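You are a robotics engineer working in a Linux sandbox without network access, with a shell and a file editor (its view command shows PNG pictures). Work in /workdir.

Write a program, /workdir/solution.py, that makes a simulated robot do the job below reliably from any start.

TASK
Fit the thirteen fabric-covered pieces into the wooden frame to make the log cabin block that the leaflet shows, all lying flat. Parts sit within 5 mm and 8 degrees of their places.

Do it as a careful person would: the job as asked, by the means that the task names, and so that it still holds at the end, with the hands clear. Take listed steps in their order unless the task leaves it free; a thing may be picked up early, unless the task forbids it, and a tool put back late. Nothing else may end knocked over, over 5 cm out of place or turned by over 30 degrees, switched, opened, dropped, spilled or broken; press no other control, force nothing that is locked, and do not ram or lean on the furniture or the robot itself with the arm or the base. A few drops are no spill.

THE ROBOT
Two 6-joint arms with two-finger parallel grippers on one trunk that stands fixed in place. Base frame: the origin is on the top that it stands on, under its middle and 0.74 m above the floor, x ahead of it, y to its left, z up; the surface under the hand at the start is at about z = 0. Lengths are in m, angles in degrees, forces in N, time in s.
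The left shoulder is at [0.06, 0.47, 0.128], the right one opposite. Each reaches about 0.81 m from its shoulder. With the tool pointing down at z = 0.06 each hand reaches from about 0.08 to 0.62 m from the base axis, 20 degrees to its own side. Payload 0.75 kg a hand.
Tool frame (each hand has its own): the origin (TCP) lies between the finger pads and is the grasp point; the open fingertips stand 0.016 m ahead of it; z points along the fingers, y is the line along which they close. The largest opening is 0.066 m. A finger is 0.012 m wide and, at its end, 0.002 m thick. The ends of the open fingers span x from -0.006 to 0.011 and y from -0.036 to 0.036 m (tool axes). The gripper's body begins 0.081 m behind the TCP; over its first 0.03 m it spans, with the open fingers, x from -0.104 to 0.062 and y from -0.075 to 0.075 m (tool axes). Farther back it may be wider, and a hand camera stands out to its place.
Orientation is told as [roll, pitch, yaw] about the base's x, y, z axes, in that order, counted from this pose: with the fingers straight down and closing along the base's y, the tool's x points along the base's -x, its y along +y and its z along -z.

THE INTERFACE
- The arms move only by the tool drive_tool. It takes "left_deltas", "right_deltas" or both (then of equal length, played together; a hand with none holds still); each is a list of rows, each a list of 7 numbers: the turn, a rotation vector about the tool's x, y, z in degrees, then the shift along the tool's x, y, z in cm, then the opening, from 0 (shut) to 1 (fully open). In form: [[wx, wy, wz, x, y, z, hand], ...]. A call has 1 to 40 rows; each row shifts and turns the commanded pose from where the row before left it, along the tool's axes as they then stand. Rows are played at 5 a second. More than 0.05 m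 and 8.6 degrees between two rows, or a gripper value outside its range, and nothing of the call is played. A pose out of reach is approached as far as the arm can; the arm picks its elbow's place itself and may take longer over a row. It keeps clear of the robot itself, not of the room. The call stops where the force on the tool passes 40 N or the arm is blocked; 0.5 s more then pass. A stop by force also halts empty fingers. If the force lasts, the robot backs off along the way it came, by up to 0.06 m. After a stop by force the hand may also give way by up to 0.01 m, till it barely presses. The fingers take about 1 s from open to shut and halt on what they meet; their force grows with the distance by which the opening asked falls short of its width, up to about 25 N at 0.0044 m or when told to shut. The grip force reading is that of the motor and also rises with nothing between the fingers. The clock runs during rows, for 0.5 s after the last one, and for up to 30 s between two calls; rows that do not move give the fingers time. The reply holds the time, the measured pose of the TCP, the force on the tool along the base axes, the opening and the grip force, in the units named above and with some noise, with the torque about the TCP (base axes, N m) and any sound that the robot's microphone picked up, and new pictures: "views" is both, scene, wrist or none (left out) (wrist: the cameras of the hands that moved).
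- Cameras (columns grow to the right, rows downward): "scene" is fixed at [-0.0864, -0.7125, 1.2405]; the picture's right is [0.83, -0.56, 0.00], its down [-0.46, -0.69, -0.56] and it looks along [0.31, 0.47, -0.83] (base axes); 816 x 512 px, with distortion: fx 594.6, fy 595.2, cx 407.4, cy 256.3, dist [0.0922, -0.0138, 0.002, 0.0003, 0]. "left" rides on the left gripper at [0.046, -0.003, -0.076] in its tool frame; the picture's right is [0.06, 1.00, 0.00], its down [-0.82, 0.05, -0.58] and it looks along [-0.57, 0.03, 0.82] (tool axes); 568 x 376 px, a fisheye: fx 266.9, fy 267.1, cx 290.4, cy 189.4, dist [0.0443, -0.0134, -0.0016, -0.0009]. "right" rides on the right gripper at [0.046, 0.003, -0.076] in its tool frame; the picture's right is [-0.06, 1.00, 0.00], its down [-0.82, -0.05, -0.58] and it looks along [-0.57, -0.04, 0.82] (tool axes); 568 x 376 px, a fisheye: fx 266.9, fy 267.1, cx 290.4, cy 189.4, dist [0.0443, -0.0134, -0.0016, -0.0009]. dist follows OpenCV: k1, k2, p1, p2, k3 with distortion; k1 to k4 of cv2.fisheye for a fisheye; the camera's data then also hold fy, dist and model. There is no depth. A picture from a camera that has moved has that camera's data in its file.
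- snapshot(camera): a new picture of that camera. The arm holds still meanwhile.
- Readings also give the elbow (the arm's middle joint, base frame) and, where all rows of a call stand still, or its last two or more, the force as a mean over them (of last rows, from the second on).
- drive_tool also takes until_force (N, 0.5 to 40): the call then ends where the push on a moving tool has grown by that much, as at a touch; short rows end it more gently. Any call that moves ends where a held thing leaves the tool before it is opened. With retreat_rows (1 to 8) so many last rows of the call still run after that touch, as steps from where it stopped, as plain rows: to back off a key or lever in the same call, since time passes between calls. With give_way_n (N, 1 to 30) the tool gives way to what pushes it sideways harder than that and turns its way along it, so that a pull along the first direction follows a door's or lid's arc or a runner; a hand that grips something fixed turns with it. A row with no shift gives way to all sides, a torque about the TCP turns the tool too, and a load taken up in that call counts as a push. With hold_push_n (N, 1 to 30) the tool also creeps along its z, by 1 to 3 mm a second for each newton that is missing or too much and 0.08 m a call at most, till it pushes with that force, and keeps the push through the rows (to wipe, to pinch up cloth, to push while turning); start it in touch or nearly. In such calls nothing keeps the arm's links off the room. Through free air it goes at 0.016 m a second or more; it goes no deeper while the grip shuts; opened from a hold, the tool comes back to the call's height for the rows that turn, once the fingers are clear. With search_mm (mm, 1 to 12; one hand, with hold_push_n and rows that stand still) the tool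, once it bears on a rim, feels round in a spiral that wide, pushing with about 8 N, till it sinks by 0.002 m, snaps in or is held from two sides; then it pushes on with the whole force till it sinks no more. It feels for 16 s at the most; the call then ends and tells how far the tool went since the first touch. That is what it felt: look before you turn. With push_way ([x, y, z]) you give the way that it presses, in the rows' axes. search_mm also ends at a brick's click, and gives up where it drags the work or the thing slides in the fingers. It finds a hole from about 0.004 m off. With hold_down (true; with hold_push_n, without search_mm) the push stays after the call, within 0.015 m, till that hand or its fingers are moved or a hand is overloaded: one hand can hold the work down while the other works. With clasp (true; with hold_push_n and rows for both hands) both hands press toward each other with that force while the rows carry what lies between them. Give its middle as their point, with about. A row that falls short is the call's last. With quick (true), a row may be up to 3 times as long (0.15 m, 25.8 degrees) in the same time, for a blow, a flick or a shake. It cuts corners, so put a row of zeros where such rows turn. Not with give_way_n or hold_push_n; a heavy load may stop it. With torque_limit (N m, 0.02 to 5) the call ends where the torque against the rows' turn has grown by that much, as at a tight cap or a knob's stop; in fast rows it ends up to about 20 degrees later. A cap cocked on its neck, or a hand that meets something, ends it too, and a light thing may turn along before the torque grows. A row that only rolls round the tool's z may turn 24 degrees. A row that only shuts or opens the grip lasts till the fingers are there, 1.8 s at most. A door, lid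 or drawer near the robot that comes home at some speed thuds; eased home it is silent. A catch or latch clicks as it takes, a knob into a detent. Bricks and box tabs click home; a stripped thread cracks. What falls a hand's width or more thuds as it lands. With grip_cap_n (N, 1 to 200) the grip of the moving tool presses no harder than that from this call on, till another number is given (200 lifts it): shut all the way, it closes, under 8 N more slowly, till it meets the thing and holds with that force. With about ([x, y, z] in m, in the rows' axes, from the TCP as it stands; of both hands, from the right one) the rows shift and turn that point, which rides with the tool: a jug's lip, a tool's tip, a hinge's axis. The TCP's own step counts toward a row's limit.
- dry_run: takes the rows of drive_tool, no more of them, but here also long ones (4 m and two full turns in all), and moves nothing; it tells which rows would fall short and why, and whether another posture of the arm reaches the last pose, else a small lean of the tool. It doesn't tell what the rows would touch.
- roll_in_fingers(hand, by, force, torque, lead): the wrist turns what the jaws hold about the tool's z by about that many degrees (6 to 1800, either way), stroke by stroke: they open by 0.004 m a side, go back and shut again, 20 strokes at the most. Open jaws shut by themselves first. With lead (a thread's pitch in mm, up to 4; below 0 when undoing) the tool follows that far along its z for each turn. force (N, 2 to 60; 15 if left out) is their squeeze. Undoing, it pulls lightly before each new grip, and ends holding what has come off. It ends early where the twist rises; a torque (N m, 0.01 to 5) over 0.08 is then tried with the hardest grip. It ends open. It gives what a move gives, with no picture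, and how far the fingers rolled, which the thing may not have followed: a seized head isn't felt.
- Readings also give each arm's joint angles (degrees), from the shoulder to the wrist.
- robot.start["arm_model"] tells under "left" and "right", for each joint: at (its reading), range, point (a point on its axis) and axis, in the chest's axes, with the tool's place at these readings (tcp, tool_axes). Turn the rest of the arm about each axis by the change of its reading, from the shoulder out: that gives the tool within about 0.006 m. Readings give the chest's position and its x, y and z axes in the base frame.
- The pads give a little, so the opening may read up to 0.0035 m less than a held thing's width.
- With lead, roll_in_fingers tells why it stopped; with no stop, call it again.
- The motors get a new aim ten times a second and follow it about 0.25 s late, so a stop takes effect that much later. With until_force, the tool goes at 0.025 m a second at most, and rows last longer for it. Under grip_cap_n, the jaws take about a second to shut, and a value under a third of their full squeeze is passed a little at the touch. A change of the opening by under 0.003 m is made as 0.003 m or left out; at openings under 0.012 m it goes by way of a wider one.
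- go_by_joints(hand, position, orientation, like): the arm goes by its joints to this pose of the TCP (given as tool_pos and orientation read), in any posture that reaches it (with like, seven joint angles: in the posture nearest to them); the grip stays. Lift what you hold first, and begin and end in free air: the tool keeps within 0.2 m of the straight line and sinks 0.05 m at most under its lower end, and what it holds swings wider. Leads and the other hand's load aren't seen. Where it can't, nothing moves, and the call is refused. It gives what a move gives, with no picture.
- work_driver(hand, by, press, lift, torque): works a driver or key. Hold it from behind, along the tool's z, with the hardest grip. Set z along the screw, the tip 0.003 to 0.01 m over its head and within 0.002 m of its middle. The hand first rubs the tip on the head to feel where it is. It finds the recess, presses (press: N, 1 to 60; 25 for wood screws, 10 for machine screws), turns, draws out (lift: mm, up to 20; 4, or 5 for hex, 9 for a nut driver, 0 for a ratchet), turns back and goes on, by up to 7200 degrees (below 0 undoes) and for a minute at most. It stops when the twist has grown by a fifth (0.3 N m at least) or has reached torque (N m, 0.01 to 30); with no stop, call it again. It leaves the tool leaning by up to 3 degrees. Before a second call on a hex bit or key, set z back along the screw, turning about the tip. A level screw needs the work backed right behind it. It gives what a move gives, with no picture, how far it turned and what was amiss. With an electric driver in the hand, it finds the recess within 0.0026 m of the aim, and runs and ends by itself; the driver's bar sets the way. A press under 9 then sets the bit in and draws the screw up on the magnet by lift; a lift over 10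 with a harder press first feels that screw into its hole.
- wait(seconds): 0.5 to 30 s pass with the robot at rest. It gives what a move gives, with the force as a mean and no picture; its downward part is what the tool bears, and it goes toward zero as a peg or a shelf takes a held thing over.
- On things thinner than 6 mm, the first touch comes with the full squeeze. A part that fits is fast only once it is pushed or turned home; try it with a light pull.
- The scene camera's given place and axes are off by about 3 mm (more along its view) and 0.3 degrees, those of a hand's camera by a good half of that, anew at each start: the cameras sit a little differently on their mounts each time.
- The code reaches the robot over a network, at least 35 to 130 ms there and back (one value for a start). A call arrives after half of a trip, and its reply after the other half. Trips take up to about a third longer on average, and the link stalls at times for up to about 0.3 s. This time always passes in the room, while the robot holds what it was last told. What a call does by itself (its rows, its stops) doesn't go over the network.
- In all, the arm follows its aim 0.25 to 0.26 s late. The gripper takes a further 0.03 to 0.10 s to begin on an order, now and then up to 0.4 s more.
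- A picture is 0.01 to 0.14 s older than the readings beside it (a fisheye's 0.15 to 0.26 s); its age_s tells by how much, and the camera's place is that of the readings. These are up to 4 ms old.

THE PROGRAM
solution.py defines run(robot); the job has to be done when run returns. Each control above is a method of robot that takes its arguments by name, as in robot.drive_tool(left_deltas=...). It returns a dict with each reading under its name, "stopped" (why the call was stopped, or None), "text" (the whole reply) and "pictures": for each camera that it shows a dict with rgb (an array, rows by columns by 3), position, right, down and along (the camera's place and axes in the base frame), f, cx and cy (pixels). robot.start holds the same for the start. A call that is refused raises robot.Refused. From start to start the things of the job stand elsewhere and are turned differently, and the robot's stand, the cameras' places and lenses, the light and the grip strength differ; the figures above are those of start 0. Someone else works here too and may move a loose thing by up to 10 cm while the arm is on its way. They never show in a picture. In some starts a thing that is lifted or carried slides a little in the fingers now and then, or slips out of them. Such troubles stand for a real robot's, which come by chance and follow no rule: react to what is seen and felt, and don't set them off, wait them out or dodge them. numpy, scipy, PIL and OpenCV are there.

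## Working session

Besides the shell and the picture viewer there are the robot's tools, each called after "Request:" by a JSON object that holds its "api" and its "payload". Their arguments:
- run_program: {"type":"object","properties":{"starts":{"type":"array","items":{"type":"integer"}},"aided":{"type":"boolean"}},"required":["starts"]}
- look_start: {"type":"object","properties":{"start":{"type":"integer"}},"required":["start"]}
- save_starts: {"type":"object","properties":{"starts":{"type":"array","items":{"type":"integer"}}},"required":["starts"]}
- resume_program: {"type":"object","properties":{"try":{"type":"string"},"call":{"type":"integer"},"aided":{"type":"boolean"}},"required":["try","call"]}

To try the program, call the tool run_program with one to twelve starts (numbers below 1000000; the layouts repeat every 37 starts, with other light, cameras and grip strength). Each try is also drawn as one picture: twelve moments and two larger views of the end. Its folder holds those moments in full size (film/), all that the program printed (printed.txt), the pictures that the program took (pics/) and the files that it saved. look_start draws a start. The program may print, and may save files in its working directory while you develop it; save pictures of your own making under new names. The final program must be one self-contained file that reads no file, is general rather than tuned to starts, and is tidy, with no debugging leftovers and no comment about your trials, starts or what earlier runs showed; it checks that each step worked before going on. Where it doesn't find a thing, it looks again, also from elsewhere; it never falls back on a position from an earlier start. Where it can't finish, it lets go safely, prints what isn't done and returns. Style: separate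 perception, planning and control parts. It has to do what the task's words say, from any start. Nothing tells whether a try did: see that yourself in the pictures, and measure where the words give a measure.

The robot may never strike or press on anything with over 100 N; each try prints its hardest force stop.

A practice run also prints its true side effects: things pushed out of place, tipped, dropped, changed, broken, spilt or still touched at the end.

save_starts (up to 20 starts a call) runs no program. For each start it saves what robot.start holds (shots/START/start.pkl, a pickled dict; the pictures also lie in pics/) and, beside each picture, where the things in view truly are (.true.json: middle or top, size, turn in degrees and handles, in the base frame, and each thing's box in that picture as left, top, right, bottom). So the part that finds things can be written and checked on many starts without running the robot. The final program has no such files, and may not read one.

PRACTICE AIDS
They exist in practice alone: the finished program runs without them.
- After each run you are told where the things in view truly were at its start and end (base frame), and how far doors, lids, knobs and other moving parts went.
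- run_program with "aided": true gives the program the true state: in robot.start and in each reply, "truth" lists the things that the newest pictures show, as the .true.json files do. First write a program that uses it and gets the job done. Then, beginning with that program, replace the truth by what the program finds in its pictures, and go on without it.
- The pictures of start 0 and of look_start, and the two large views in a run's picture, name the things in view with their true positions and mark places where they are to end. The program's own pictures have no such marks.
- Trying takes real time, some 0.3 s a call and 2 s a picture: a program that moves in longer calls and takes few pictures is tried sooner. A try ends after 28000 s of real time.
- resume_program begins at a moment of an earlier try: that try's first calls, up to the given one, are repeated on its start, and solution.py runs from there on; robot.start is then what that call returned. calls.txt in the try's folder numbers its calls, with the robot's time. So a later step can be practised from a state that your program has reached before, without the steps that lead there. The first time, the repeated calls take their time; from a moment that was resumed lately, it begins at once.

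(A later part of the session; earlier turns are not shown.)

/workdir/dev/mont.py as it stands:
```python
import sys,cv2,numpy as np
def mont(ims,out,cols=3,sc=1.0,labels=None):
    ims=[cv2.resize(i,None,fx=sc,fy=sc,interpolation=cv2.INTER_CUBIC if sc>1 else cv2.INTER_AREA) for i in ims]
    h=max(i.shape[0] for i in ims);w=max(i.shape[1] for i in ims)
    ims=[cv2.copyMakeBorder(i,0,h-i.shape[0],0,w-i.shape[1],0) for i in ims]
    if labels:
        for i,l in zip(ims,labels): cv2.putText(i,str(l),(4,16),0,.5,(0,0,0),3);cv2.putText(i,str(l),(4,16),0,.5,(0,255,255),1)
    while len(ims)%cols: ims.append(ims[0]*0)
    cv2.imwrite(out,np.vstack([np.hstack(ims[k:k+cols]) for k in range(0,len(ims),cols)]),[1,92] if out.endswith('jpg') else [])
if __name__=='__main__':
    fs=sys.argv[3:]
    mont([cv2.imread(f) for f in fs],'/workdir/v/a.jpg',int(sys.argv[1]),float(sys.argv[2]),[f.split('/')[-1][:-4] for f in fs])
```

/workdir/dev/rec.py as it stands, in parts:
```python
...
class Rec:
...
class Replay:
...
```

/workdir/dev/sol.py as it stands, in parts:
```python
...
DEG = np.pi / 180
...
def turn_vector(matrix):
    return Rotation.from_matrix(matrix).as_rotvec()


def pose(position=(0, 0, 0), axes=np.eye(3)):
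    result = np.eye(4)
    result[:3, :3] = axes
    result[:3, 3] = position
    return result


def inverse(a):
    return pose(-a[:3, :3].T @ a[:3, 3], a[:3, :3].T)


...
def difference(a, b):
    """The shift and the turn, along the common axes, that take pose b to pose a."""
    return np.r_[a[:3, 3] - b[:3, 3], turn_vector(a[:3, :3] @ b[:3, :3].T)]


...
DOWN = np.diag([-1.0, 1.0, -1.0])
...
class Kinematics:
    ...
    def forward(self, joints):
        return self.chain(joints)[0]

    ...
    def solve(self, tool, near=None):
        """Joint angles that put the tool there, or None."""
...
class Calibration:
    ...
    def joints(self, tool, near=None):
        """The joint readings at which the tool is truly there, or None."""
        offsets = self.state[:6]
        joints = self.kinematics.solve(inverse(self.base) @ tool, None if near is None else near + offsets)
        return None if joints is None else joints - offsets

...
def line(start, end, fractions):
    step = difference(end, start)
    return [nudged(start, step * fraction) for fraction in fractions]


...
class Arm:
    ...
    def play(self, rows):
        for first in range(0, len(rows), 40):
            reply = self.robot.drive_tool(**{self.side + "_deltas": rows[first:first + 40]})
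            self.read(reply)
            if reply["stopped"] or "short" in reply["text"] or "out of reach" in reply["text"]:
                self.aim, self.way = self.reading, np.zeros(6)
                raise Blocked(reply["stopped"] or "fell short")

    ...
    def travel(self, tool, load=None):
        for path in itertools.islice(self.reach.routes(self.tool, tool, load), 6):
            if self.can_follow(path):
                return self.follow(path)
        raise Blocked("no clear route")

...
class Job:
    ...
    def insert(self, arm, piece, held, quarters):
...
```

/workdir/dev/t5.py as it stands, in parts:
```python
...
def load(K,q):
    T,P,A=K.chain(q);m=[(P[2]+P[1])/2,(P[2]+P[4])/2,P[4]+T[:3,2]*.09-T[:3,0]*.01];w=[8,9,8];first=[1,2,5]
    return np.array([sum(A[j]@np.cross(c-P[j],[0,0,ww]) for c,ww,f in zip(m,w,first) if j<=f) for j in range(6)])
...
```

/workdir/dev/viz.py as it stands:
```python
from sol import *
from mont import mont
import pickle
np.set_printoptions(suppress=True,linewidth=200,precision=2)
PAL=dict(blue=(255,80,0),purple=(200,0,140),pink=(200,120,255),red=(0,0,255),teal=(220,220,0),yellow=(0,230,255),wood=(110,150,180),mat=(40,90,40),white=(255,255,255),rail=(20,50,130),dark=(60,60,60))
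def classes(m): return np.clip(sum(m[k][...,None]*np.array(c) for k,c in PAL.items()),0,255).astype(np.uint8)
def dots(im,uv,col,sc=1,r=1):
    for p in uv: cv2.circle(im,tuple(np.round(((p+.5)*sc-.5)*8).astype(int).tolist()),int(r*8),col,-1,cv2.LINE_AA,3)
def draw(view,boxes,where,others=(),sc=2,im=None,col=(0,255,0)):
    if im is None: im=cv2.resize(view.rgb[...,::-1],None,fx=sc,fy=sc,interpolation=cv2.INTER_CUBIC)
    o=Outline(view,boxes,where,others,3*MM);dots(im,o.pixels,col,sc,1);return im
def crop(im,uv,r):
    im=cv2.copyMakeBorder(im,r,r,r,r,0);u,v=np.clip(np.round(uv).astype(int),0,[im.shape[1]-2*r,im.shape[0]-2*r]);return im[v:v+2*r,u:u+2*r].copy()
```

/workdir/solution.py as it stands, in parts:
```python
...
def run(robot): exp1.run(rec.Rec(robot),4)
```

Request:
{"api": "run_program", "payload": {"starts": [0,7], "aided": true}}

```text
start 0: the program ran to its end; ended at 228 s after 173 calls; force stops 0; side effects: none; picture: runs/009_start0/film.png
truly, at the start (base frame, m): block frame middle [0.35, -0.04, 0.01], turned -90.0 degrees; fabric square middle [0.393, 0.299, 0.016], turned 6.0 degrees; fabric square middle [0.031, -0.108, 0.01], turned -37.0 degrees; short fabric log middle [0.512, 0.351, 0.01], turned 5.0 degrees; short fabric log middle [0.312, -0.407, 0.016], turned -90.0 degrees; short fabric log middle [0.344, 0.365, 0.015], turned -83.0 degrees; short fabric log middle [0.361, -0.221, 0.016], turned -88.0 degrees; long fabric log middle [0.252, -0.478, 0.014], turned -94.0 degrees; long fabric log middle [0.213, -0.284, 0.014], turned -120.0 degrees; long fabric log middle [0.437, -0.318, 0.016], turned -15.0 degrees; long fabric log middle [0.197, 0.144, 0.01], turned -51.0 degrees; long fabric log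 middle [0.312, -0.273, 0.016], turned -90.0 degrees; long fabric log middle [0.505, 0.292, 0.013], turned -169.0 degrees; long fabric log middle [0.352, 0.169, 0.016], turned -45.0 degrees; small design board middle [0.358, 0.23, 0.003], turned -85.0 degrees; large design board middle [0.34, -0.315, 0.003], turned -90.0 degrees
truly, at the end (base frame, m): block frame middle [0.353, -0.042, 0.01], turned -90.0 degrees; fabric square middle [0.393, 0.299, 0.016], turned 6.0 degrees; fabric square middle [0.031, -0.108, 0.01], turned -37.0 degrees; short fabric log middle [0.512, 0.351, 0.01], turned 5.0 degrees; short fabric log middle [0.312, -0.407, 0.016], turned -90.0 degrees; short fabric log middle [0.344, 0.365, 0.015], turned -83.0 degrees; short fabric log middle [0.361, -0.221, 0.016], turned -88.0 degrees; long fabric log middle [0.252, -0.478, 0.014], turned -94.0 degrees; long fabric log middle [0.213, -0.284, 0.014], turned -120.0 degrees; long fabric log middle [0.437, -0.318, 0.016], turned -15.0 degrees; long fabric log middle [0.345, -0.115, 0.03], turned 180.0 degrees; long fabric log middle [0.279, -0.054, 0.02], turned -91.0 degrees; long fabric log middle [0.342, 0.034, 0.02], turned 180.0 degrees; long fabric log middle [0.429, -0.043, 0.02], turned -90.0 degrees; large design board middle [0.34, -0.315, 0.003], turned -90.0 degrees; small design board middle [0.358, 0.23, 0.003], turned -85.0 degrees

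start 7: the program crashed; ended at 19 s after 18 calls; force stops 0; side effects: none; picture: runs/009_start7/film.png
truly, at the start (base frame, m): block frame middle [0.33, 0.06, 0.01], turned -90.0 degrees; fabric square middle [0.153, 0.105, 0.01], turned -162.0 degrees; fabric square middle [0.485, -0.096, 0.014], turned -122.0 degrees; short fabric log middle [0.477, 0.295, 0.01], turned 62.0 degrees; short fabric log middle [0.336, -0.315, 0.016], turned -89.0 degrees; short fabric log middle [0.23, 0.253, 0.013], turned 115.0 degrees; short fabric log middle [0.391, -0.142, 0.016], turned -89.0 degrees; long fabric log middle [0.148, -0.163, 0.01], turned 121.0 degrees; long fabric log middle [0.14, -0.315, 0.01], turned -93.0 degrees; long fabric log middle [0.485, -0.216, 0.015], turned -23.0 degrees; long fabric log middle [0.349, 0.453, 0.016], turned -8.0 degrees; long fabric log middle [0.335, -0.18, 0.016], turned -89.0 degrees; long fabric log middle [0.394, 0.263, 0.016], turned -93.0 degrees; long fabric log middle [0.212, 0.351, 0.014], turned -175.0 degrees; small design board middle [0.34, 0.335, 0.003], turned -90.0 degrees; large design board middle [0.363, -0.222, 0.003], turned -89.0 degrees
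truly, at the end (base frame, m): block frame middle [0.33, 0.06, 0.01], turned -90.0 degrees; fabric square middle [0.153, 0.105, 0.01], turned -162.0 degrees; fabric square middle [0.485, -0.096, 0.014], turned -122.0 degrees; short fabric log middle [0.477, 0.295, 0.01], turned 62.0 degrees; short fabric log middle [0.336, -0.315, 0.016], turned -89.0 degrees; short fabric log middle [0.23, 0.253, 0.013], turned 115.0 degrees; short fabric log middle [0.391, -0.142, 0.016], turned -89.0 degrees; long fabric log middle [0.148, -0.163, 0.01], turned 121.0 degrees; long fabric log middle [0.14, -0.315, 0.01], turned -93.0 degrees; long fabric log middle [0.485, -0.216, 0.015], turned -23.0 degrees; long fabric log middle [0.349, 0.453, 0.016], turned -8.0 degrees; long fabric log middle [0.335, -0.18, 0.016], turned -89.0 degrees; long fabric log middle [0.394, 0.263, 0.016], turned -93.0 degrees; long fabric log middle [0.212, 0.351, 0.014], turned -175.0 degrees; small design board middle [0.34, 0.335, 0.003], turned -90.0 degrees; large design board middle [0.363, -0.222, 0.003], turned -89.0 degrees
Traceback (most recent call last):
  File "solution.py", line 3, in run
    def run(robot): exp1.run(rec.Rec(robot),4)
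                    ~~~~~~~~^^^^^^^^^^^^^^^^^^
  File "/workdir/dev/exp1.py", line 34, in run
    t=[t for t in T.values() if 'leaflet' in t['name']][0];L=flat_pose(*(t['centre']+off)[:2],0,(t['yaw']+90)*DEG)@pose((-.0965,0,0))
      ~~~~~~~~~~~~~~~~~~~~~~~~~~~~~~~~~~~~~~~~~~~~~~~~~^^^
IndexError: list index out of range
```

```bash
cd /workdir/runs/009_start0; cat notes.txt; ls *.jpg | tr '\n' ' '
```

```text
18 t18 frame q0.61 n146 g1 [ -0.7  -8.4   0.1 | -0.14  0.03  0.47]
18 t18 frame q0.91 n235 g1 [  0.4   6.8  -0.5 | -0.05  0.08 -0.24]
18 t18 plan piece=blue 7-cell piece cost=2.1822441667318344 side=left lean=-24.0 place=0
25 t27 piece q0.96 n223 g1 [  1.5  -1.1  -1.1 | -4.65 -0.04 -0.07]
27 t30 at grip [ -0.5  -0.5   0.1 | -0.01  0.10 -0.16]
28 t31 shut gap=0.0234 [ -0.4  -0.3  -0.3 |  0.12  0.11 -0.12]
30 t33 held q0.90 n92 g1 [  3.5  -1.2   0.7 | -0.08 -0.17 -0.10] in hand [ -2.7  -1.2  18.8 |  0.10 23.66  0.08]
33 t37 held q0.90 n117 g1 [ -1.4   0.2  -0.6 | -0.01  0.79  0.06] in hand [ -1.2  -0.9  18.8 |  0.10 24.45  0.03]
33 t37 frame q0.67 n34 g1 [ -1.1  -0.9   0.1 |  0.02  0.02 -0.03]
39 t44 settled ok=False [ -0.8   0.1  -1.5 |  0.05  0.23 -0.01]
40 t44 held q0.80 n103 g1 [ -1.6  -0.3  -0.1 |  0.02 -0.14  0.04] in hand [  0.3  -1.3  18.2 |  0.07 24.32 -0.01]
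40 t44 frame q0.58 n28 g1 [ -0.1   0.7   0.1 |  0.00  0.04 -0.03]
45 t50 settled ok=True [ -0.5  -0.2   0.3 |  0.04  0.15 -0.20]
46 t54 step k=0 [  0.3   0.4   1.2 | -0.05  0.03  0.31] F=[1. 2. 4.]
47 t56 step k=1 [ -0.5   1.0   0.4 | -0.05 -0.27  0.12] F=[-16. -12.  -1.]
49 t57 step k=2 [ -0.4  -1.5  -4.1 | -0.40  0.24 -0.19] F=[16. 14. -3.]
51 t58 step k=3 [  0.9  -2.2  -0.4 | -0.04  0.05 -0.33] F=[-16. -14.   0.]
56 t63 frame q0.44 n49 g1 [  1.1  -2.7  -0.3 |  0.01  0.01 -0.85]
56 t63 placed q0.81 n50 g1 [ -0.2  -0.2  -0.4 |  0.31 -1.13  0.19]
56 t63 plan piece=blue 6-cell piece cost=0.0 side=left lean=0.0 place=0
61 t73 piece q0.92 n164 g1 [ -1.5   0.1   0.7 |  0.86  2.38 -0.01]
64 t77 at grip [  0.3   0.5   0.9 |  0.08 -0.01 -0.04]
65 t78 shut gap=0.0234 [  0.5   1.0   0.2 |  0.28  0.03  0.05]
67 t80 held q0.93 n91 g1 [  1.1  -0.9   0.1 | -0.01  0.96 -0.03] in hand [ -0.4  -0.9  18.7 |  0.01  0.98  0.03]
70 t85 held q0.88 n89 g1 [ -2.4   0.1  -0.0 | -0.01 -1.64 -0.09] in hand [  2.0  -0.9  18.6 |  0.01 -0.66  0.13]
70 t85 frame q0.48 n31 g1 [  1.6   0.8   0.0 |  0.03 -0.03  0.33]
76 t92 settled ok=False [  0.2   0.6  -0.3 | -0.09 -0.03  0.12]
77 t92 held q0.84 n86 g1 [ -0.7   0.0   0.5 |  0.01 -0.11 -0.07] in hand [  2.7  -0.8  18.2 |  0.00 -0.76  0.19]
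77 t92 frame q0.51 n31 g1 [  0.5   0.1   0.2 |  0.00 -0.03 -0.13]
83 t99 settled ok=False [ -0.4   0.1   1.6 |  0.06 -0.07  0.00]
84 t102 step k=0 [ -0.6  -0.2  -0.1 | -0.04  0.04  0.08] F=[ 0. -2.  3.]
85 t103 step k=1 [ -2.2  -0.2  -1.9 |  0.07  0.14 -0.12] F=[-10.  13.  -1.]
87 t106 step k=2 [ -3.4  -1.8   1.2 | -0.03  0.04 -0.33] F=[-1. -1.  4.]
89 t107 step k=3 [ -3.4  -3.9   3.4 | -0.03 -0.06 -0.44] F=[  5. -10.  -1.]
94 t112 frame q0.53 n86 g1 [  0.9  -1.7  -0.1 |  0.16 -0.04  0.24]
94 t112 placed q1.00 n44 g1 [ -0.0  -0.7  -0.0 |  0.31  0.06 -0.51]
94 t112 plan piece=pink 6-cell piece cost=0.0 side=right lean=0.0 place=0
101 t126 piece q0.90 n155 g1 [ -0.5   0.1   0.3 | -0.73 -0.13 -0.13]
103 t129 at grip [  0.0  -0.2  -0.3 | -0.11  0.05 -0.16]
104 t130 shut gap=0.0234 [ -0.2  -0.3  -1.3 | -0.23 -0.15 -0.26]
106 t132 held q0.81 n88 g1 [ -1.5   0.9  -0.0 |  0.05 -0.55  0.15] in hand [  1.1   0.9  17.2 | -0.05 -0.78 -0.15]
109 t135 held q0.72 n79 g1 [  1.1  -0.4   0.2 |  0.07  0.09  0.03] in hand [ -0.0   0.5  17.0 | -0.11 -0.69 -0.18]
109 t135 frame q0.56 n80 g1 [  0.1   1.5  -0.2 |  0.04  0.03 -0.33]
115 t143 settled ok=False [  0.1  -0.6  -0.8 | -0.24  0.02 -0.01]
116 t143 held q0.75 n82 g1 [  0.3   0.1   0.7 | -0.01  0.38 -0.04] in hand [ -0.3   0.6  16.4 | -0.11 -0.31 -0.14]
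116 t143 frame q0.43 n33 g1 [ -0.2   0.2  -0.4 | -0.04 -0.00  0.20]
121 t149 settled ok=True [ -0.3   0.4   0.3 | -0.02  0.12  0.12]
122 t151 step k=0 [  0.2  -1.0   2.0 | -0.11 -0.37  0.09] F=[ 1. -0.  3.]
123 t153 step k=1 [ -1.2  -1.3   0.2 | -0.09 -0.06 -0.10] F=[-12.   5.  -0.]
125 t155 step k=2 [ -2.4  -2.2   3.1 |  0.01  0.04 -0.12] F=[ 1. -2.  6.]
127 t157 step k=3 [ -2.3  -4.1   5.3 |  0.11  0.03 -0.23] F=[ 3. -4. 13.]
132 t160 frame q0.62 n159 g1 [  1.0   0.1  -0.5 |  0.15  0.31  0.23]
132 t160 placed q1.00 n51 g1 [ -0.1  -0.9   0.0 |  0.16 -0.01 -0.65]
132 t160 plan piece=pink 5-cell piece cost=2.7134995460510254 side=right lean=24.0 place=0
137 t172 piece q0.90 n159 g1 [  0.0  -0.7   0.2 | -0.11  0.29 -0.18]
142 t178 at grip [ -0.0   0.7  -1.6 | -0.37  0.05 -0.09]
143 t179 shut gap=0.0234 [  0.8   2.5  -1.5 |  0.14 -0.15 -0.30]
145 t181 held q0.74 n68 g1 [ -8.3   0.4   0.5 | -0.01  0.49  0.07] in hand [  6.1   0.4  19.3 |  0.02 -23.52 -0.06]
149 t194 held q0.71 n67 g1 [ -0.3  -0.0  -0.1 | -0.01  0.17  0.01] in hand [  6.2   0.4  19.5 |  0.03 -23.35 -0.07]
149 t194 frame q0.65 n143 g1 [ -0.9  -0.1  -0.3 |  0.05  0.03 -0.18]
155 t201 settled ok=True [  0.1  -0.1   0.1 |  0.23  0.22 -0.00]
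156 t201 held q0.73 n68 g1 [ -0.2   0.1   0.2 | -0.01 -0.06  0.01] in hand [  6.5   0.5  19.4 |  0.04 -23.41 -0.08]
156 t201 frame q0.63 n123 g1 [  0.2   0.2  -0.2 |  0.00  0.01 -0.08]
159 t205 settled ok=True [ -0.3   0.4  -0.3 |  0.05 -0.08 -0.13]
160 t207 step k=0 [ -1.5  -0.8   3.3 | -0.22  0.20  0.15] F=[-2. -2.  6.]
161 t209 step k=1 [ -3.6  -0.6   2.8 | -0.46  0.51 -0.02] F=[-6. -9.  0.]
163 t210 step k=2 [ -2.2  -1.0   2.2 | -0.43  0.25  0.23] F=[3. 6. 3.]
165 t213 step k=3 [ -2.8  -2.8   6.4 | -0.43  0.15  0.11] F=[-0. -2.  8.]
170 t217 frame q0.66 n196 g1 [  0.0   0.6  -0.3 | -0.20  0.07  0.25]
170 t217 placed q0.64 n43 g1 [ -0.0  -1.9   0.5 |  0.55 -0.52 -1.19]
n018_frame.jpg n025_piece.jpg n030_held.jpg n033_frame.jpg n033_held.jpg n040_frame.jpg n040_held.jpg n048_step1.jpg n050_step2.jpg n052_step3.jpg n056_frame.jpg n056_placed.jpg n061_piece.jpg n067_held.jpg n070_frame.jpg n070_held.jpg n077_frame.jpg n077_held.jpg n086_step1.jpg n088_step2.jpg n090_step3.jpg n094_frame.jpg n094_placed.jpg n101_piece.jpg n106_held.jpg n109_frame.jpg n109_held.jpg n116_frame.jpg n116_held.jpg n124_step1.jpg n126_step2.jpg n128_step3.jpg n132_frame.jpg n132_placed.jpg n137_piece.jpg n145_held.jpg n149_frame.jpg n149_held.jpg n156_frame.jpg n156_held.jpg n162_step1.jpg n164_step2.jpg n166_step3.jpg n170_frame.jpg n170_placed.jpg 
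```

```bash
cd /workdir/runs/009_start0; python3 - <<'E'
import sys;sys.path.insert(0,'/workdir/dev')
from mont import *
fs='n030_held n040_held n040_frame n052_step3 n056_frame n077_held n077_frame n090_step3 n145_held n156_frame n166_step3 n170_placed'.split()
mont([cv2.resize(cv2.imread(f+'.jpg'),(640,424),interpolation=cv2.INTER_AREA) for f in fs],'/workdir/v/a.jpg',3,1,fs)
E
```

```text
(no output)
```

View /workdir/v/a.jpg

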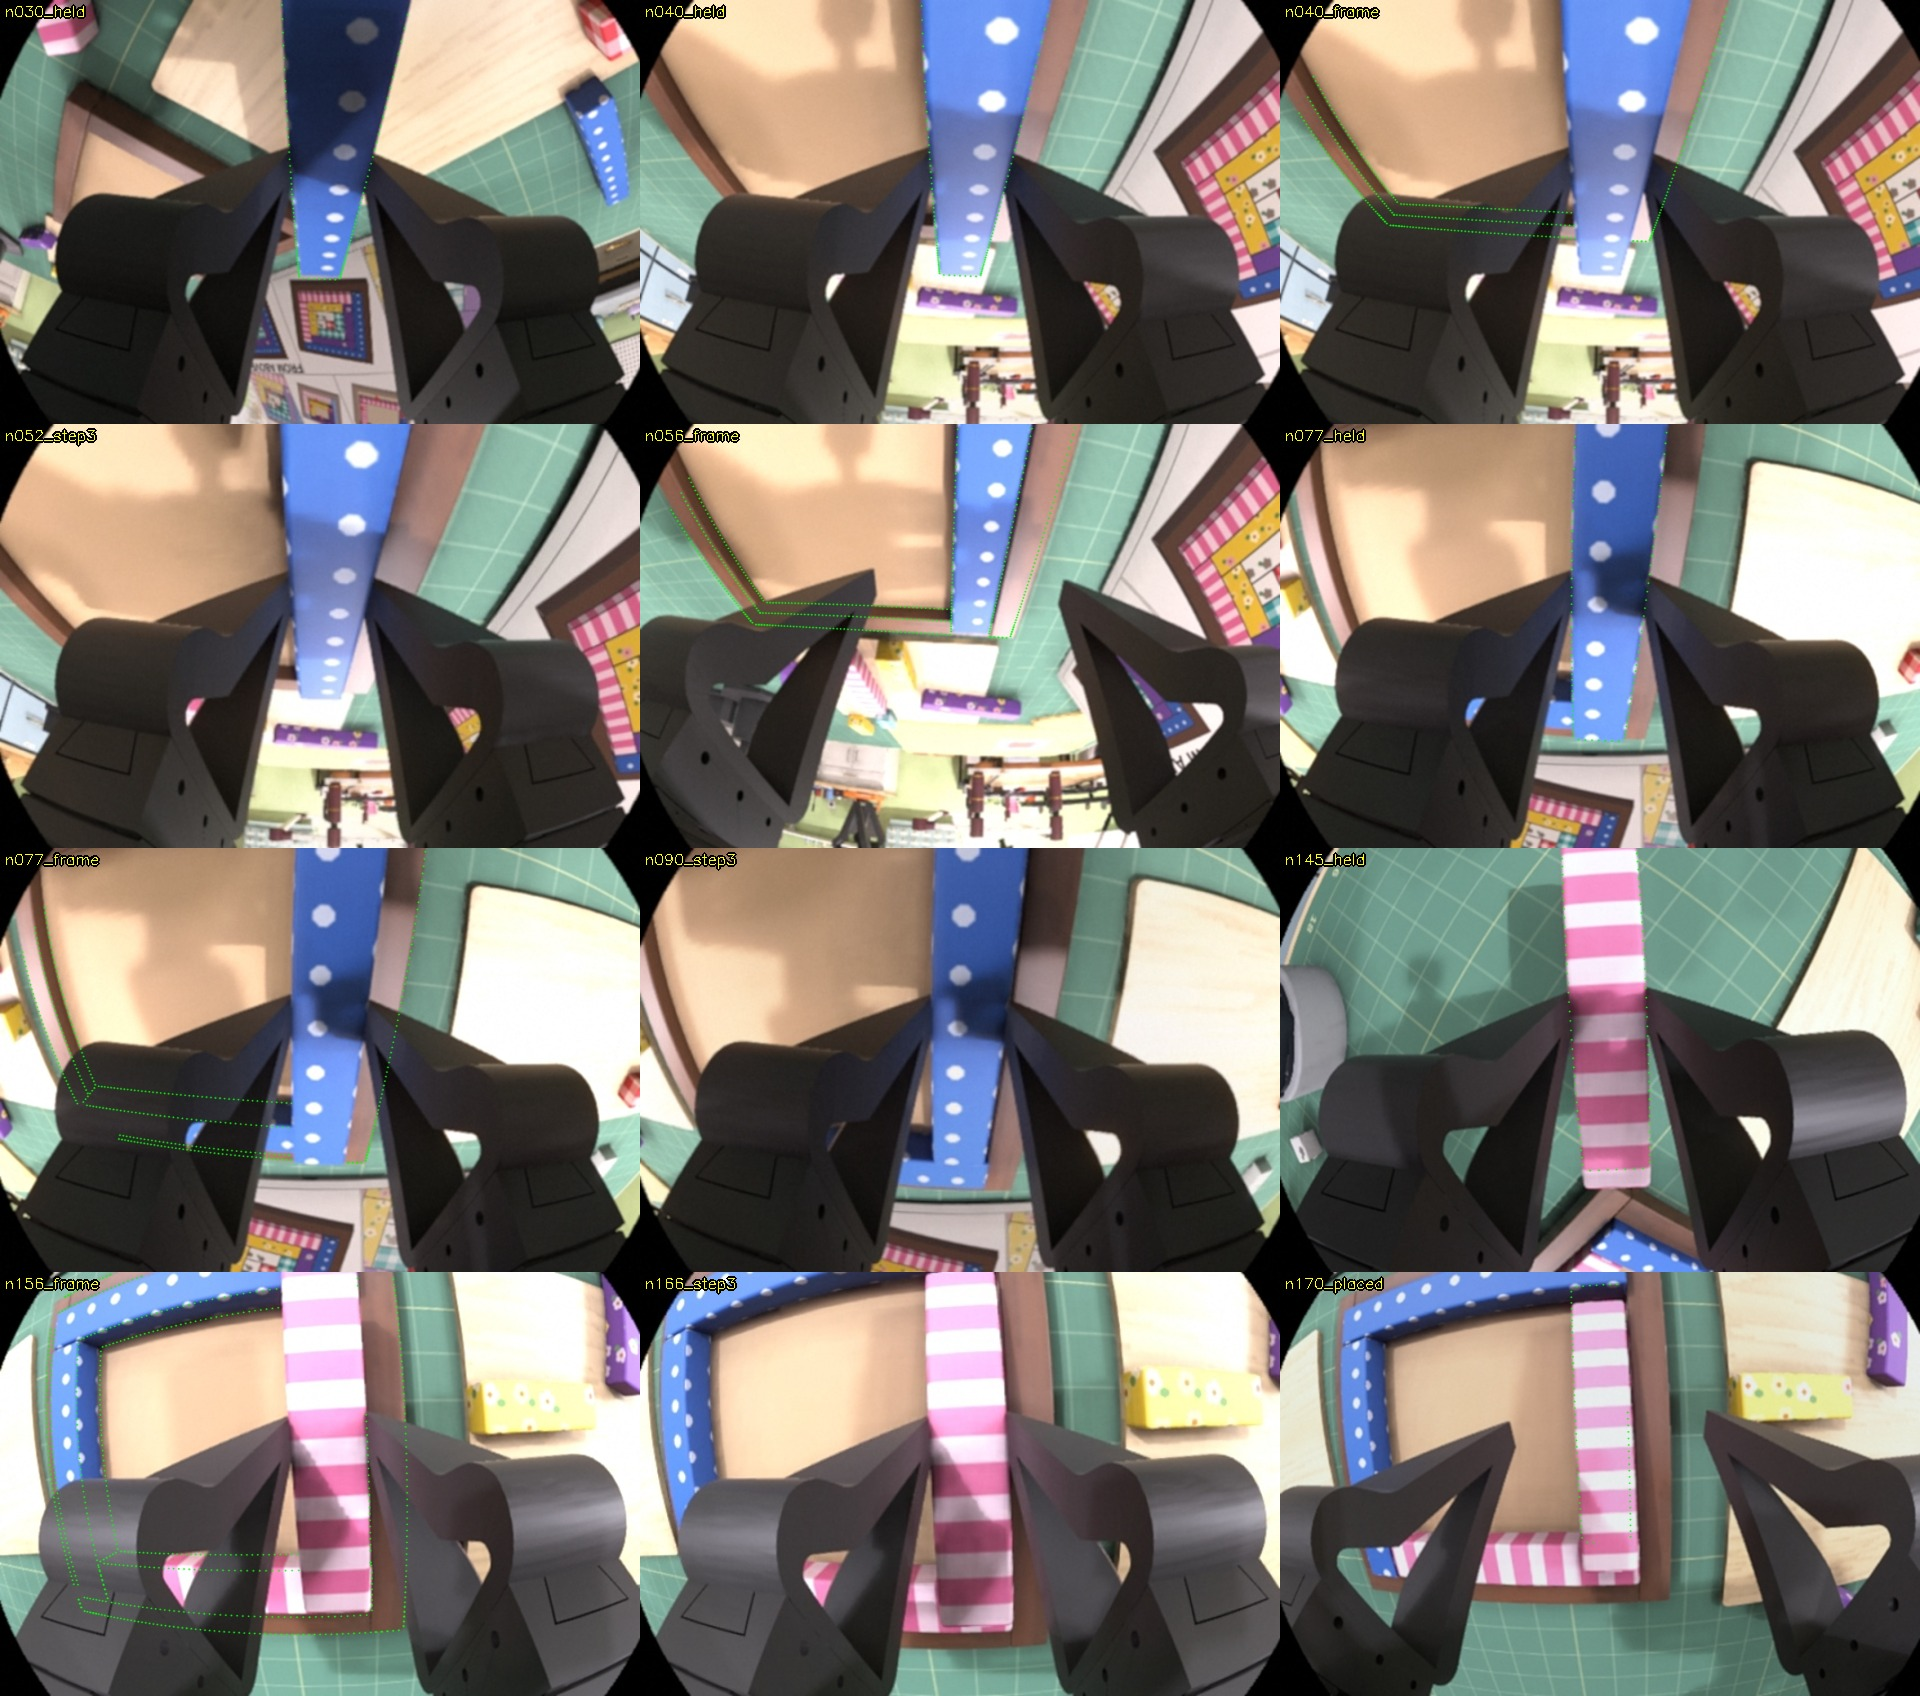

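```bash
cd /workdir/dev; cat > t8.py <<'E'
import sol,rec,exp1,sys,os
from viz import *
os.chdir('/tmp')
old=sol.Arm.follow
def follow(s,path,rest=1,touching=False):
    b=s.joints.copy();old(s,path,rest,touching)
    tq=s.calibration.joints(path[-1],s.joints);u=s.kinematics.solve(s.aim,s.joints)
    if int(sys.argv[2])<=s.robot.n<=int(sys.argv[3]):
        print(s.robot.n,'T' if touching else ' ','|'.join('%6.2f %s%5.2f %5.2f'%((s.joints-b)[j]/DEG,'+' if s.way[j]>0 else '-',(u-s.joints)[j]/DEG,(s.joints-tq)[j]/DEG) for j in range(6)),np.round(difference(s.tool,path[-1])[:3]*1000,1))
sol.Arm.follow=follow
try: exp1.run(rec.Replay(sys.argv[1]),4)
except rec.End as e: print(e)
E
python3 t8.py 009_start0 25 90
```

```text
26     0.29 + 0.28 -0.00|  3.92 + 0.61  0.01|  2.76 + 0.18  0.21| -0.22 --0.60  0.35| -6.87 - 0.03 -0.25| -0.14 + 0.61 -0.51 [-0.8  0.  -0.8]
27     0.05 + 0.24  0.03|  2.05 + 0.60  0.01|  0.73 + 0.31 -0.06| -0.08 --0.78  0.30| -2.68 --0.18  0.11|  0.19 + 0.78 -0.36 [-0.5 -0.5  0.1]
29     0.01 - 0.06  0.09| -5.54 --0.97  0.44| -4.07 --0.16 -0.51|  0.19 --0.82  0.15| 10.01 +-0.35  0.63| -0.21 + 0.86 -0.20 [-0.2 -1.1 -1.1]
32     3.40 + 0.24 -0.01| 43.08 + 0.18  0.29|-71.05 --0.26 -0.07| 13.84 + 0.35 -0.87| 35.70 +-0.22  0.08|-43.29 --0.56  0.78 [ 1.9  2.1 -3.4]
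34     0.04 + 0.19  0.04| -0.01 --1.08  0.13|  1.93 + 1.44 -0.98|  1.19 + 0.65 -0.59| -2.89 --0.93  0.59| -1.60 --0.59  0.28 [ 1.9 -0.4  3.7]
35    -0.01 - 0.03  0.03|  0.04 --1.23  0.17|  0.76 + 1.52 -0.22|  0.65 + 0.49  0.06| -0.40 --1.03  0.18| -0.28 --0.54  0.00 [-0.4 -0.4 -0.6]
36     0.00 - 0.00  0.03| -0.06 --1.28  0.11|  0.45 + 1.22  0.22|  0.09 --0.13  0.15| -0.33 --0.82 -0.14| -0.04 --0.50 -0.04 [-0.9 -0.1 -2.3]
37    -0.02 - 0.00  0.02|  0.02 --1.35  0.13| -0.48 - 0.52 -0.26| -0.19 --0.08 -0.04|  0.48 +-0.88  0.34| -0.38 --0.11 -0.41 [-0.3  0.1 -0.1]
38    -0.00 --0.00  0.01| -0.00 --1.40  0.12|  0.17 + 1.44 -0.09| -0.33 - 0.27 -0.36| -0.35 --0.91 -0.02|  0.73 + 0.03  0.32 [ 0.9  0.5 -1.1]
39    -0.00 --0.01  0.01| -0.07 --1.38  0.05|  0.26 + 1.22  0.17|  0.51 + 0.42  0.15| -0.02 --0.88 -0.04| -0.34 --0.34 -0.03 [-0.8  0.1 -1.5]
41     0.02 + 0.20 -0.03|  0.48 +-0.02  0.04| -0.59 - 0.03  0.42|  0.01 --0.18  0.22|  0.13 +-0.43 -0.39| -0.05 + 0.25 -0.17 [-0.4  0.1 -2.5]
42    -0.00 + 0.23 -0.03|  0.11 +-0.16  0.15| -0.54 - 0.32 -0.11| -0.05 --0.23  0.17|  0.41 +-0.61  0.02|  0.12 + 0.22 -0.05 [ 0.  -0.3 -0.8]
43     0.03 + 0.22 -0.01|  0.02 --1.53  0.16|  0.28 + 1.11  0.16| -0.15 --0.15  0.02| -0.03 +-0.59 -0.01|  0.10 + 0.14  0.06 [-0.5  0.6 -2.8]
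44     0.01 + 0.21  0.00| -0.06 --1.55  0.10| -0.13 - 0.20  0.03| -0.35 - 0.19 -0.33| -0.24 +-0.34 -0.25| -0.28 --0.12 -0.22 [ 1.2  0.3 -1.3]
45     0.00 + 0.21  0.00|  0.01 --1.61  0.11| -0.32 - 0.50 -0.28|  0.45 + 0.36  0.12|  0.59 +-0.83  0.34|  0.09 + 0.33 -0.13 [-0.5 -0.2  0.3]
46     0.02 + 0.20  0.01|  0.78 +-0.20  0.05|  2.31 + 1.58 -0.34|  0.15 + 0.52 -0.12| -3.18 --1.12  0.25| -0.37 --0.63  0.44 [ 0.4 -0.3  1.2]
47 T   0.01 + 0.38 -0.17|  1.19 +-0.05 -0.12| -2.04 - 0.20  0.22|  0.18 --0.28  0.27|  0.65 +-0.45 -0.23| -0.04 + 0.31 -0.17 [1.  0.5 0.4]
49 T  -0.41 --0.02  0.02| -0.61 --1.83  0.28|  3.42 + 1.21  0.18|  2.31 + 0.24  0.22| -3.49 --1.04  0.04| -2.29 --0.16 -0.22 [-1.5  0.4 -4.1]
51 T   0.02 --0.19  0.20|  0.22 +-0.10 -0.07| -0.37 - 0.23  0.19| -0.08 + 0.40  0.05| -0.20 --0.97 -0.02| -0.18 --0.21 -0.17 [-2.2 -0.9 -0.4]
54     0.15 --0.16  0.17| -1.72 --1.60  0.04| -4.96 - 0.15  0.27| -1.24 - 0.27 -0.28|  6.49 +-0.50 -0.19|  2.63 +-0.18  0.32 [-1.  -0.2 -2.2]
58   -31.93 --0.03 -0.04|-24.23 + 0.44 -0.63| 39.65 --0.64  0.94|-15.41 +-0.60  1.16|  1.67 + 0.15 -0.75| 72.42 + 0.60 -0.60 [-2.7 -2.8  0.5]
60     3.93 + 0.46 -0.28|  4.23 + 0.52 -0.34| -7.10 --0.71  0.47| -1.09 --0.77  0.25|  2.91 + 0.12 -0.29|  4.81 + 0.48 -0.14 [-0.4  1.8  0.5]
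62     0.05 --0.12  0.24|  3.88 + 0.32  0.09|  0.64 + 0.30  0.14|  1.34 +-0.52  0.25| -2.12 --0.26 -0.05| -1.04 - 0.19 -0.26 [-1.7 -2.4 -1.4]
63    -0.29 - 0.01 -0.05| -0.06 --1.08  0.02| -0.29 --0.49 -0.15| -0.17 --0.90  0.07|  0.10 + 0.01  0.05| -0.02 + 0.85 -0.28 [ 0.6 -0.1  0.5]
64     0.01 + 0.30 -0.04|  1.13 + 0.37 -0.03|  1.22 + 0.55 -0.13| -0.14 --0.79 -0.09| -2.25 --0.48  0.19|  0.18 + 0.81 -0.04 [0.3 0.5 0.9]
66     0.00 + 0.30 -0.01| -3.28 --1.18  0.11| -4.33 --0.33 -0.17|  0.08 +-0.32 -0.12|  7.64 +-0.24  0.21|  0.31 + 0.55  0.24 [ 0.2  0.5 -0.1]
69    36.77 + 0.37 -0.07|  5.94 + 0.40 -0.09|-10.79 --0.31 -0.11| -2.70 --0.02 -0.77|  2.05 +-0.34  0.22| 25.77 + 0.31  0.38 [2.7 1.9 1.4]
71    -0.56 --0.29  0.34|  1.97 + 0.36  0.00| -0.19 --0.19 -0.17|  1.90 + 0.51 -0.46| -1.17 --0.48 -0.12| -1.13 --0.12  0.05 [-0.7 -1.8  0.8]
72    -0.28 --0.30  0.06| -0.01 + 0.37 -0.00|  0.54 + 0.38  0.37|  0.49 + 0.41  0.03|  0.02 +-0.06 -0.10|  0.01 --0.17  0.06 [-1.2  0.8 -1.8]
73    -0.28 --0.05 -0.22|  0.11 + 0.26  0.10| -0.26 --0.46  0.11|  0.30 + 0.10  0.33|  0.25 +-0.24  0.15| -0.44 - 0.23 -0.38 [ 0.2  1.4 -1.4]
74     0.00 + 0.36 -0.22| -0.01 --1.20  0.10| -0.32 --0.20 -0.21| -0.42 --0.05 -0.09| -0.33 --0.32 -0.18|  0.60 + 0.32  0.22 [2.8 0.  0.2]
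75     0.09 + 0.42 -0.13| -0.09 --1.18  0.00|  0.13 + 0.58 -0.08|  0.29 + 0.09  0.20|  0.26 +-0.21  0.08| -0.07 --0.16  0.15 [0.5 0.2 0.4]
76     0.07 + 0.41 -0.06| -0.16 --1.02 -0.16|  0.42 + 0.20  0.34| -0.17 --0.14  0.02| -0.37 --0.13 -0.28| -0.10 --0.13  0.05 [ 0.2  0.6 -0.3]
78     0.04 --0.26  0.16|  0.11 + 0.67 -0.34| -0.35 --0.66  0.28| -0.14 + 0.45 -0.26|  0.27 +-0.07 -0.04|  0.07 --0.51  0.41 [-0.9  0.3  1.6]
79    -0.18 --0.16 -0.03|  0.26 + 0.60 -0.08| -0.16 --0.64  0.12|  0.48 + 0.09  0.22|  0.10 +-0.15  0.05| -0.28 --0.39  0.13 [-0.8  0.3  0.1]
80    -0.16 - 0.02 -0.19|  0.31 + 0.33  0.22| -0.41 --0.28 -0.29| -0.01 --0.34  0.21|  0.13 --0.45  0.18| -0.66 - 0.21 -0.53 [ 1.1  0.2 -0.6]
81     0.23 + 0.35  0.04| -0.24 --1.07 -0.02|  0.40 + 0.27  0.11| -0.47 - 0.03 -0.26| -0.36 --0.18 -0.19|  0.42 + 0.47 -0.10 [ 0.5  0.2 -0.4]
82     0.04 --0.19  0.09|  0.06 --1.13  0.05| -0.59 --0.00 -0.48|  0.34 + 0.16  0.07|  0.75 +-0.67  0.56|  0.09 + 0.45 -0.01 [-0.8 -0.7  2. ]
83    -0.02 --0.21  0.07| -0.18 --0.97 -0.13|  0.39 + 0.52 -0.09| -0.17 --0.04 -0.09| -0.32 --0.63  0.23|  0.10 + 0.35  0.09 [-0.4  0.1  1.6]
84    -0.02 --0.22  0.05|  0.65 + 0.52 -0.03|  1.23 + 0.40  0.07|  0.15 + 0.16  0.06| -1.91 --0.45 -0.06| -0.00 --0.23  0.11 [-0.6 -0.2 -0.1]
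85 T  -0.38 --0.37  0.18|  0.32 + 0.53 -0.03| -0.21 --0.69  0.42|  0.02 --0.18  0.08|  0.05 +-0.16 -0.26| -0.59 --0.20  0.04 [-2.2 -0.2 -1.9]
87 T   0.05 --0.59  0.40|  0.34 + 0.67 -0.17|  0.94 + 0.38  0.06| -0.02 --0.16  0.05| -1.42 --0.58  0.10| -0.19 --0.22  0.06 [-3.4 -1.8  1.2]
89 T   0.04 --0.75  0.56|  0.12 --1.07  0.03|  0.24 + 1.19 -0.74| -0.08 --0.07 -0.03| -0.41 --1.13  0.65| -0.05 --0.31  0.14 [-3.5 -3.9  3.4]
```

```bash
cd /workdir/dev; cat > exp2.py <<'E'
import sol
from viz import *
def run(robot):
    job=Job(robot);arm=job.arms[0];K=arm.kinematics;L=[]
    arm.travel(pose((.33,.05,.07),DOWN))
    u=K.solve(arm.aim,arm.joints)
    def go(us,tag):
        rows=[]
        for x in us:
            t=K.forward(x);l=inverse(arm.aim)@t;rows.append([*(turn_vector(l[:3,:3])/DEG).tolist(),*(l[:3,3]*100).tolist(),1.]);arm.aim=t
        arm.play(rows);L.append((tag,us[-1].copy(),arm.joints.copy(),np.array(robot.last['left_joint angles'])[K.JOINTS]))
    for k in range(6): go([u],'zero')
    for j,step,n in[(2,.15,16),(1,.15,16),(4,.1,12)]:
        for s in(1,-1):
            for k in range(n): u=u+np.eye(6)[j]*s*step*DEG;go([u],'j%d'%j)
    pickle.dump(L,open('L.pkl','wb'))
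E
cat > ../solution.py <<'E'
import sys; sys.path.insert(0,'/workdir/dev')
import rec,exp2
def run(robot): exp2.run(rec.Rec(robot))
E
```

```text
(no output)
```

Request:
{"api": "run_program", "payload": {"starts": [0], "aided": true}}

```text
start 0: the program ran to its end; ended at 74 s after 96 calls; force stops 0; side effects: none; picture: runs/010_start0/film.png
truly, at the start (base frame, m): block frame middle [0.35, -0.04, 0.01], turned -90.0 degrees; fabric square middle [0.393, 0.299, 0.016], turned 6.0 degrees; fabric square middle [0.031, -0.108, 0.01], turned -37.0 degrees; short fabric log middle [0.512, 0.351, 0.01], turned 5.0 degrees; short fabric log middle [0.312, -0.407, 0.016], turned -90.0 degrees; short fabric log middle [0.344, 0.365, 0.015], turned -83.0 degrees; short fabric log middle [0.361, -0.221, 0.016], turned -88.0 degrees; long fabric log middle [0.252, -0.478, 0.014], turned -94.0 degrees; long fabric log middle [0.213, -0.284, 0.014], turned -120.0 degrees; long fabric log middle [0.437, -0.318, 0.016], turned -15.0 degrees; long fabric log middle [0.197, 0.144, 0.01], turned -51.0 degrees; long fabric log middle [0.312, -0.273, 0.016], turned -90.0 degrees; long fabric log middle [0.505, 0.292, 0.013], turned -169.0 degrees; long fabric log middle [0.352, 0.169, 0.016], turned -45.0 degrees; small design board middle [0.358, 0.23, 0.003], turned -85.0 degrees; large design board middle [0.34, -0.315, 0.003], turned -90.0 degrees
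truly, at the end (base frame, m): block frame middle [0.35, -0.04, 0.01], turned -90.0 degrees; fabric square middle [0.393, 0.299, 0.016], turned 6.0 degrees; fabric square middle [0.031, -0.108, 0.01], turned -37.0 degrees; short fabric log middle [0.512, 0.351, 0.01], turned 5.0 degrees; short fabric log middle [0.312, -0.407, 0.016], turned -90.0 degrees; short fabric log middle [0.344, 0.365, 0.015], turned -83.0 degrees; short fabric log middle [0.361, -0.221, 0.016], turned -88.0 degrees; long fabric log middle [0.252, -0.478, 0.014], turned -94.0 degrees; long fabric log middle [0.213, -0.284, 0.014], turned -120.0 degrees; long fabric log middle [0.437, -0.318, 0.016], turned -15.0 degrees; long fabric log middle [0.197, 0.144, 0.01], turned -51.0 degrees; long fabric log middle [0.312, -0.273, 0.016], turned -90.0 degrees; long fabric log middle [0.505, 0.292, 0.013], turned -169.0 degrees; long fabric log middle [0.367, 0.241, 0.016], turned -46.0 degrees; small design board middle [0.358, 0.23, 0.003], turned -85.0 degrees; log cabin leaflet middle [0.604, -0.027, 0.133], turned -86.0 degrees
```

```bash
cd /workdir/dev; cat > t9.py <<'E'
from viz import *
import glob
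L=pickle.load(open(sorted(glob.glob('/workdir/runs/*/L.pkl'))[-1],'rb'));u0,q0=L[0][1:3]
im=np.full((900,1700,3),255,np.uint8)
for j in range(6):
    y=lambda v:int(110+j*140-v*45)
    for g in(0,1): cv2.line(im,(0,y(g)),(1700,y(g)),(210,210,210))
    for col,f in[((255,0,0),lambda e:(e[1][j]-q0[j])/DEG),((0,0,255),lambda e:(e[2][j]-q0[j])/DEG)]:
        P=np.array([(10+k*17,y(f(e))) for k,e in enumerate(L)]);cv2.polylines(im,[P],False,col)
        for p in P: cv2.circle(im,tuple(p.tolist()),2,col,-1)
cv2.imwrite('/workdir/v/a.png',im)
E
python3 t9.py
```

```text
(no output)
```

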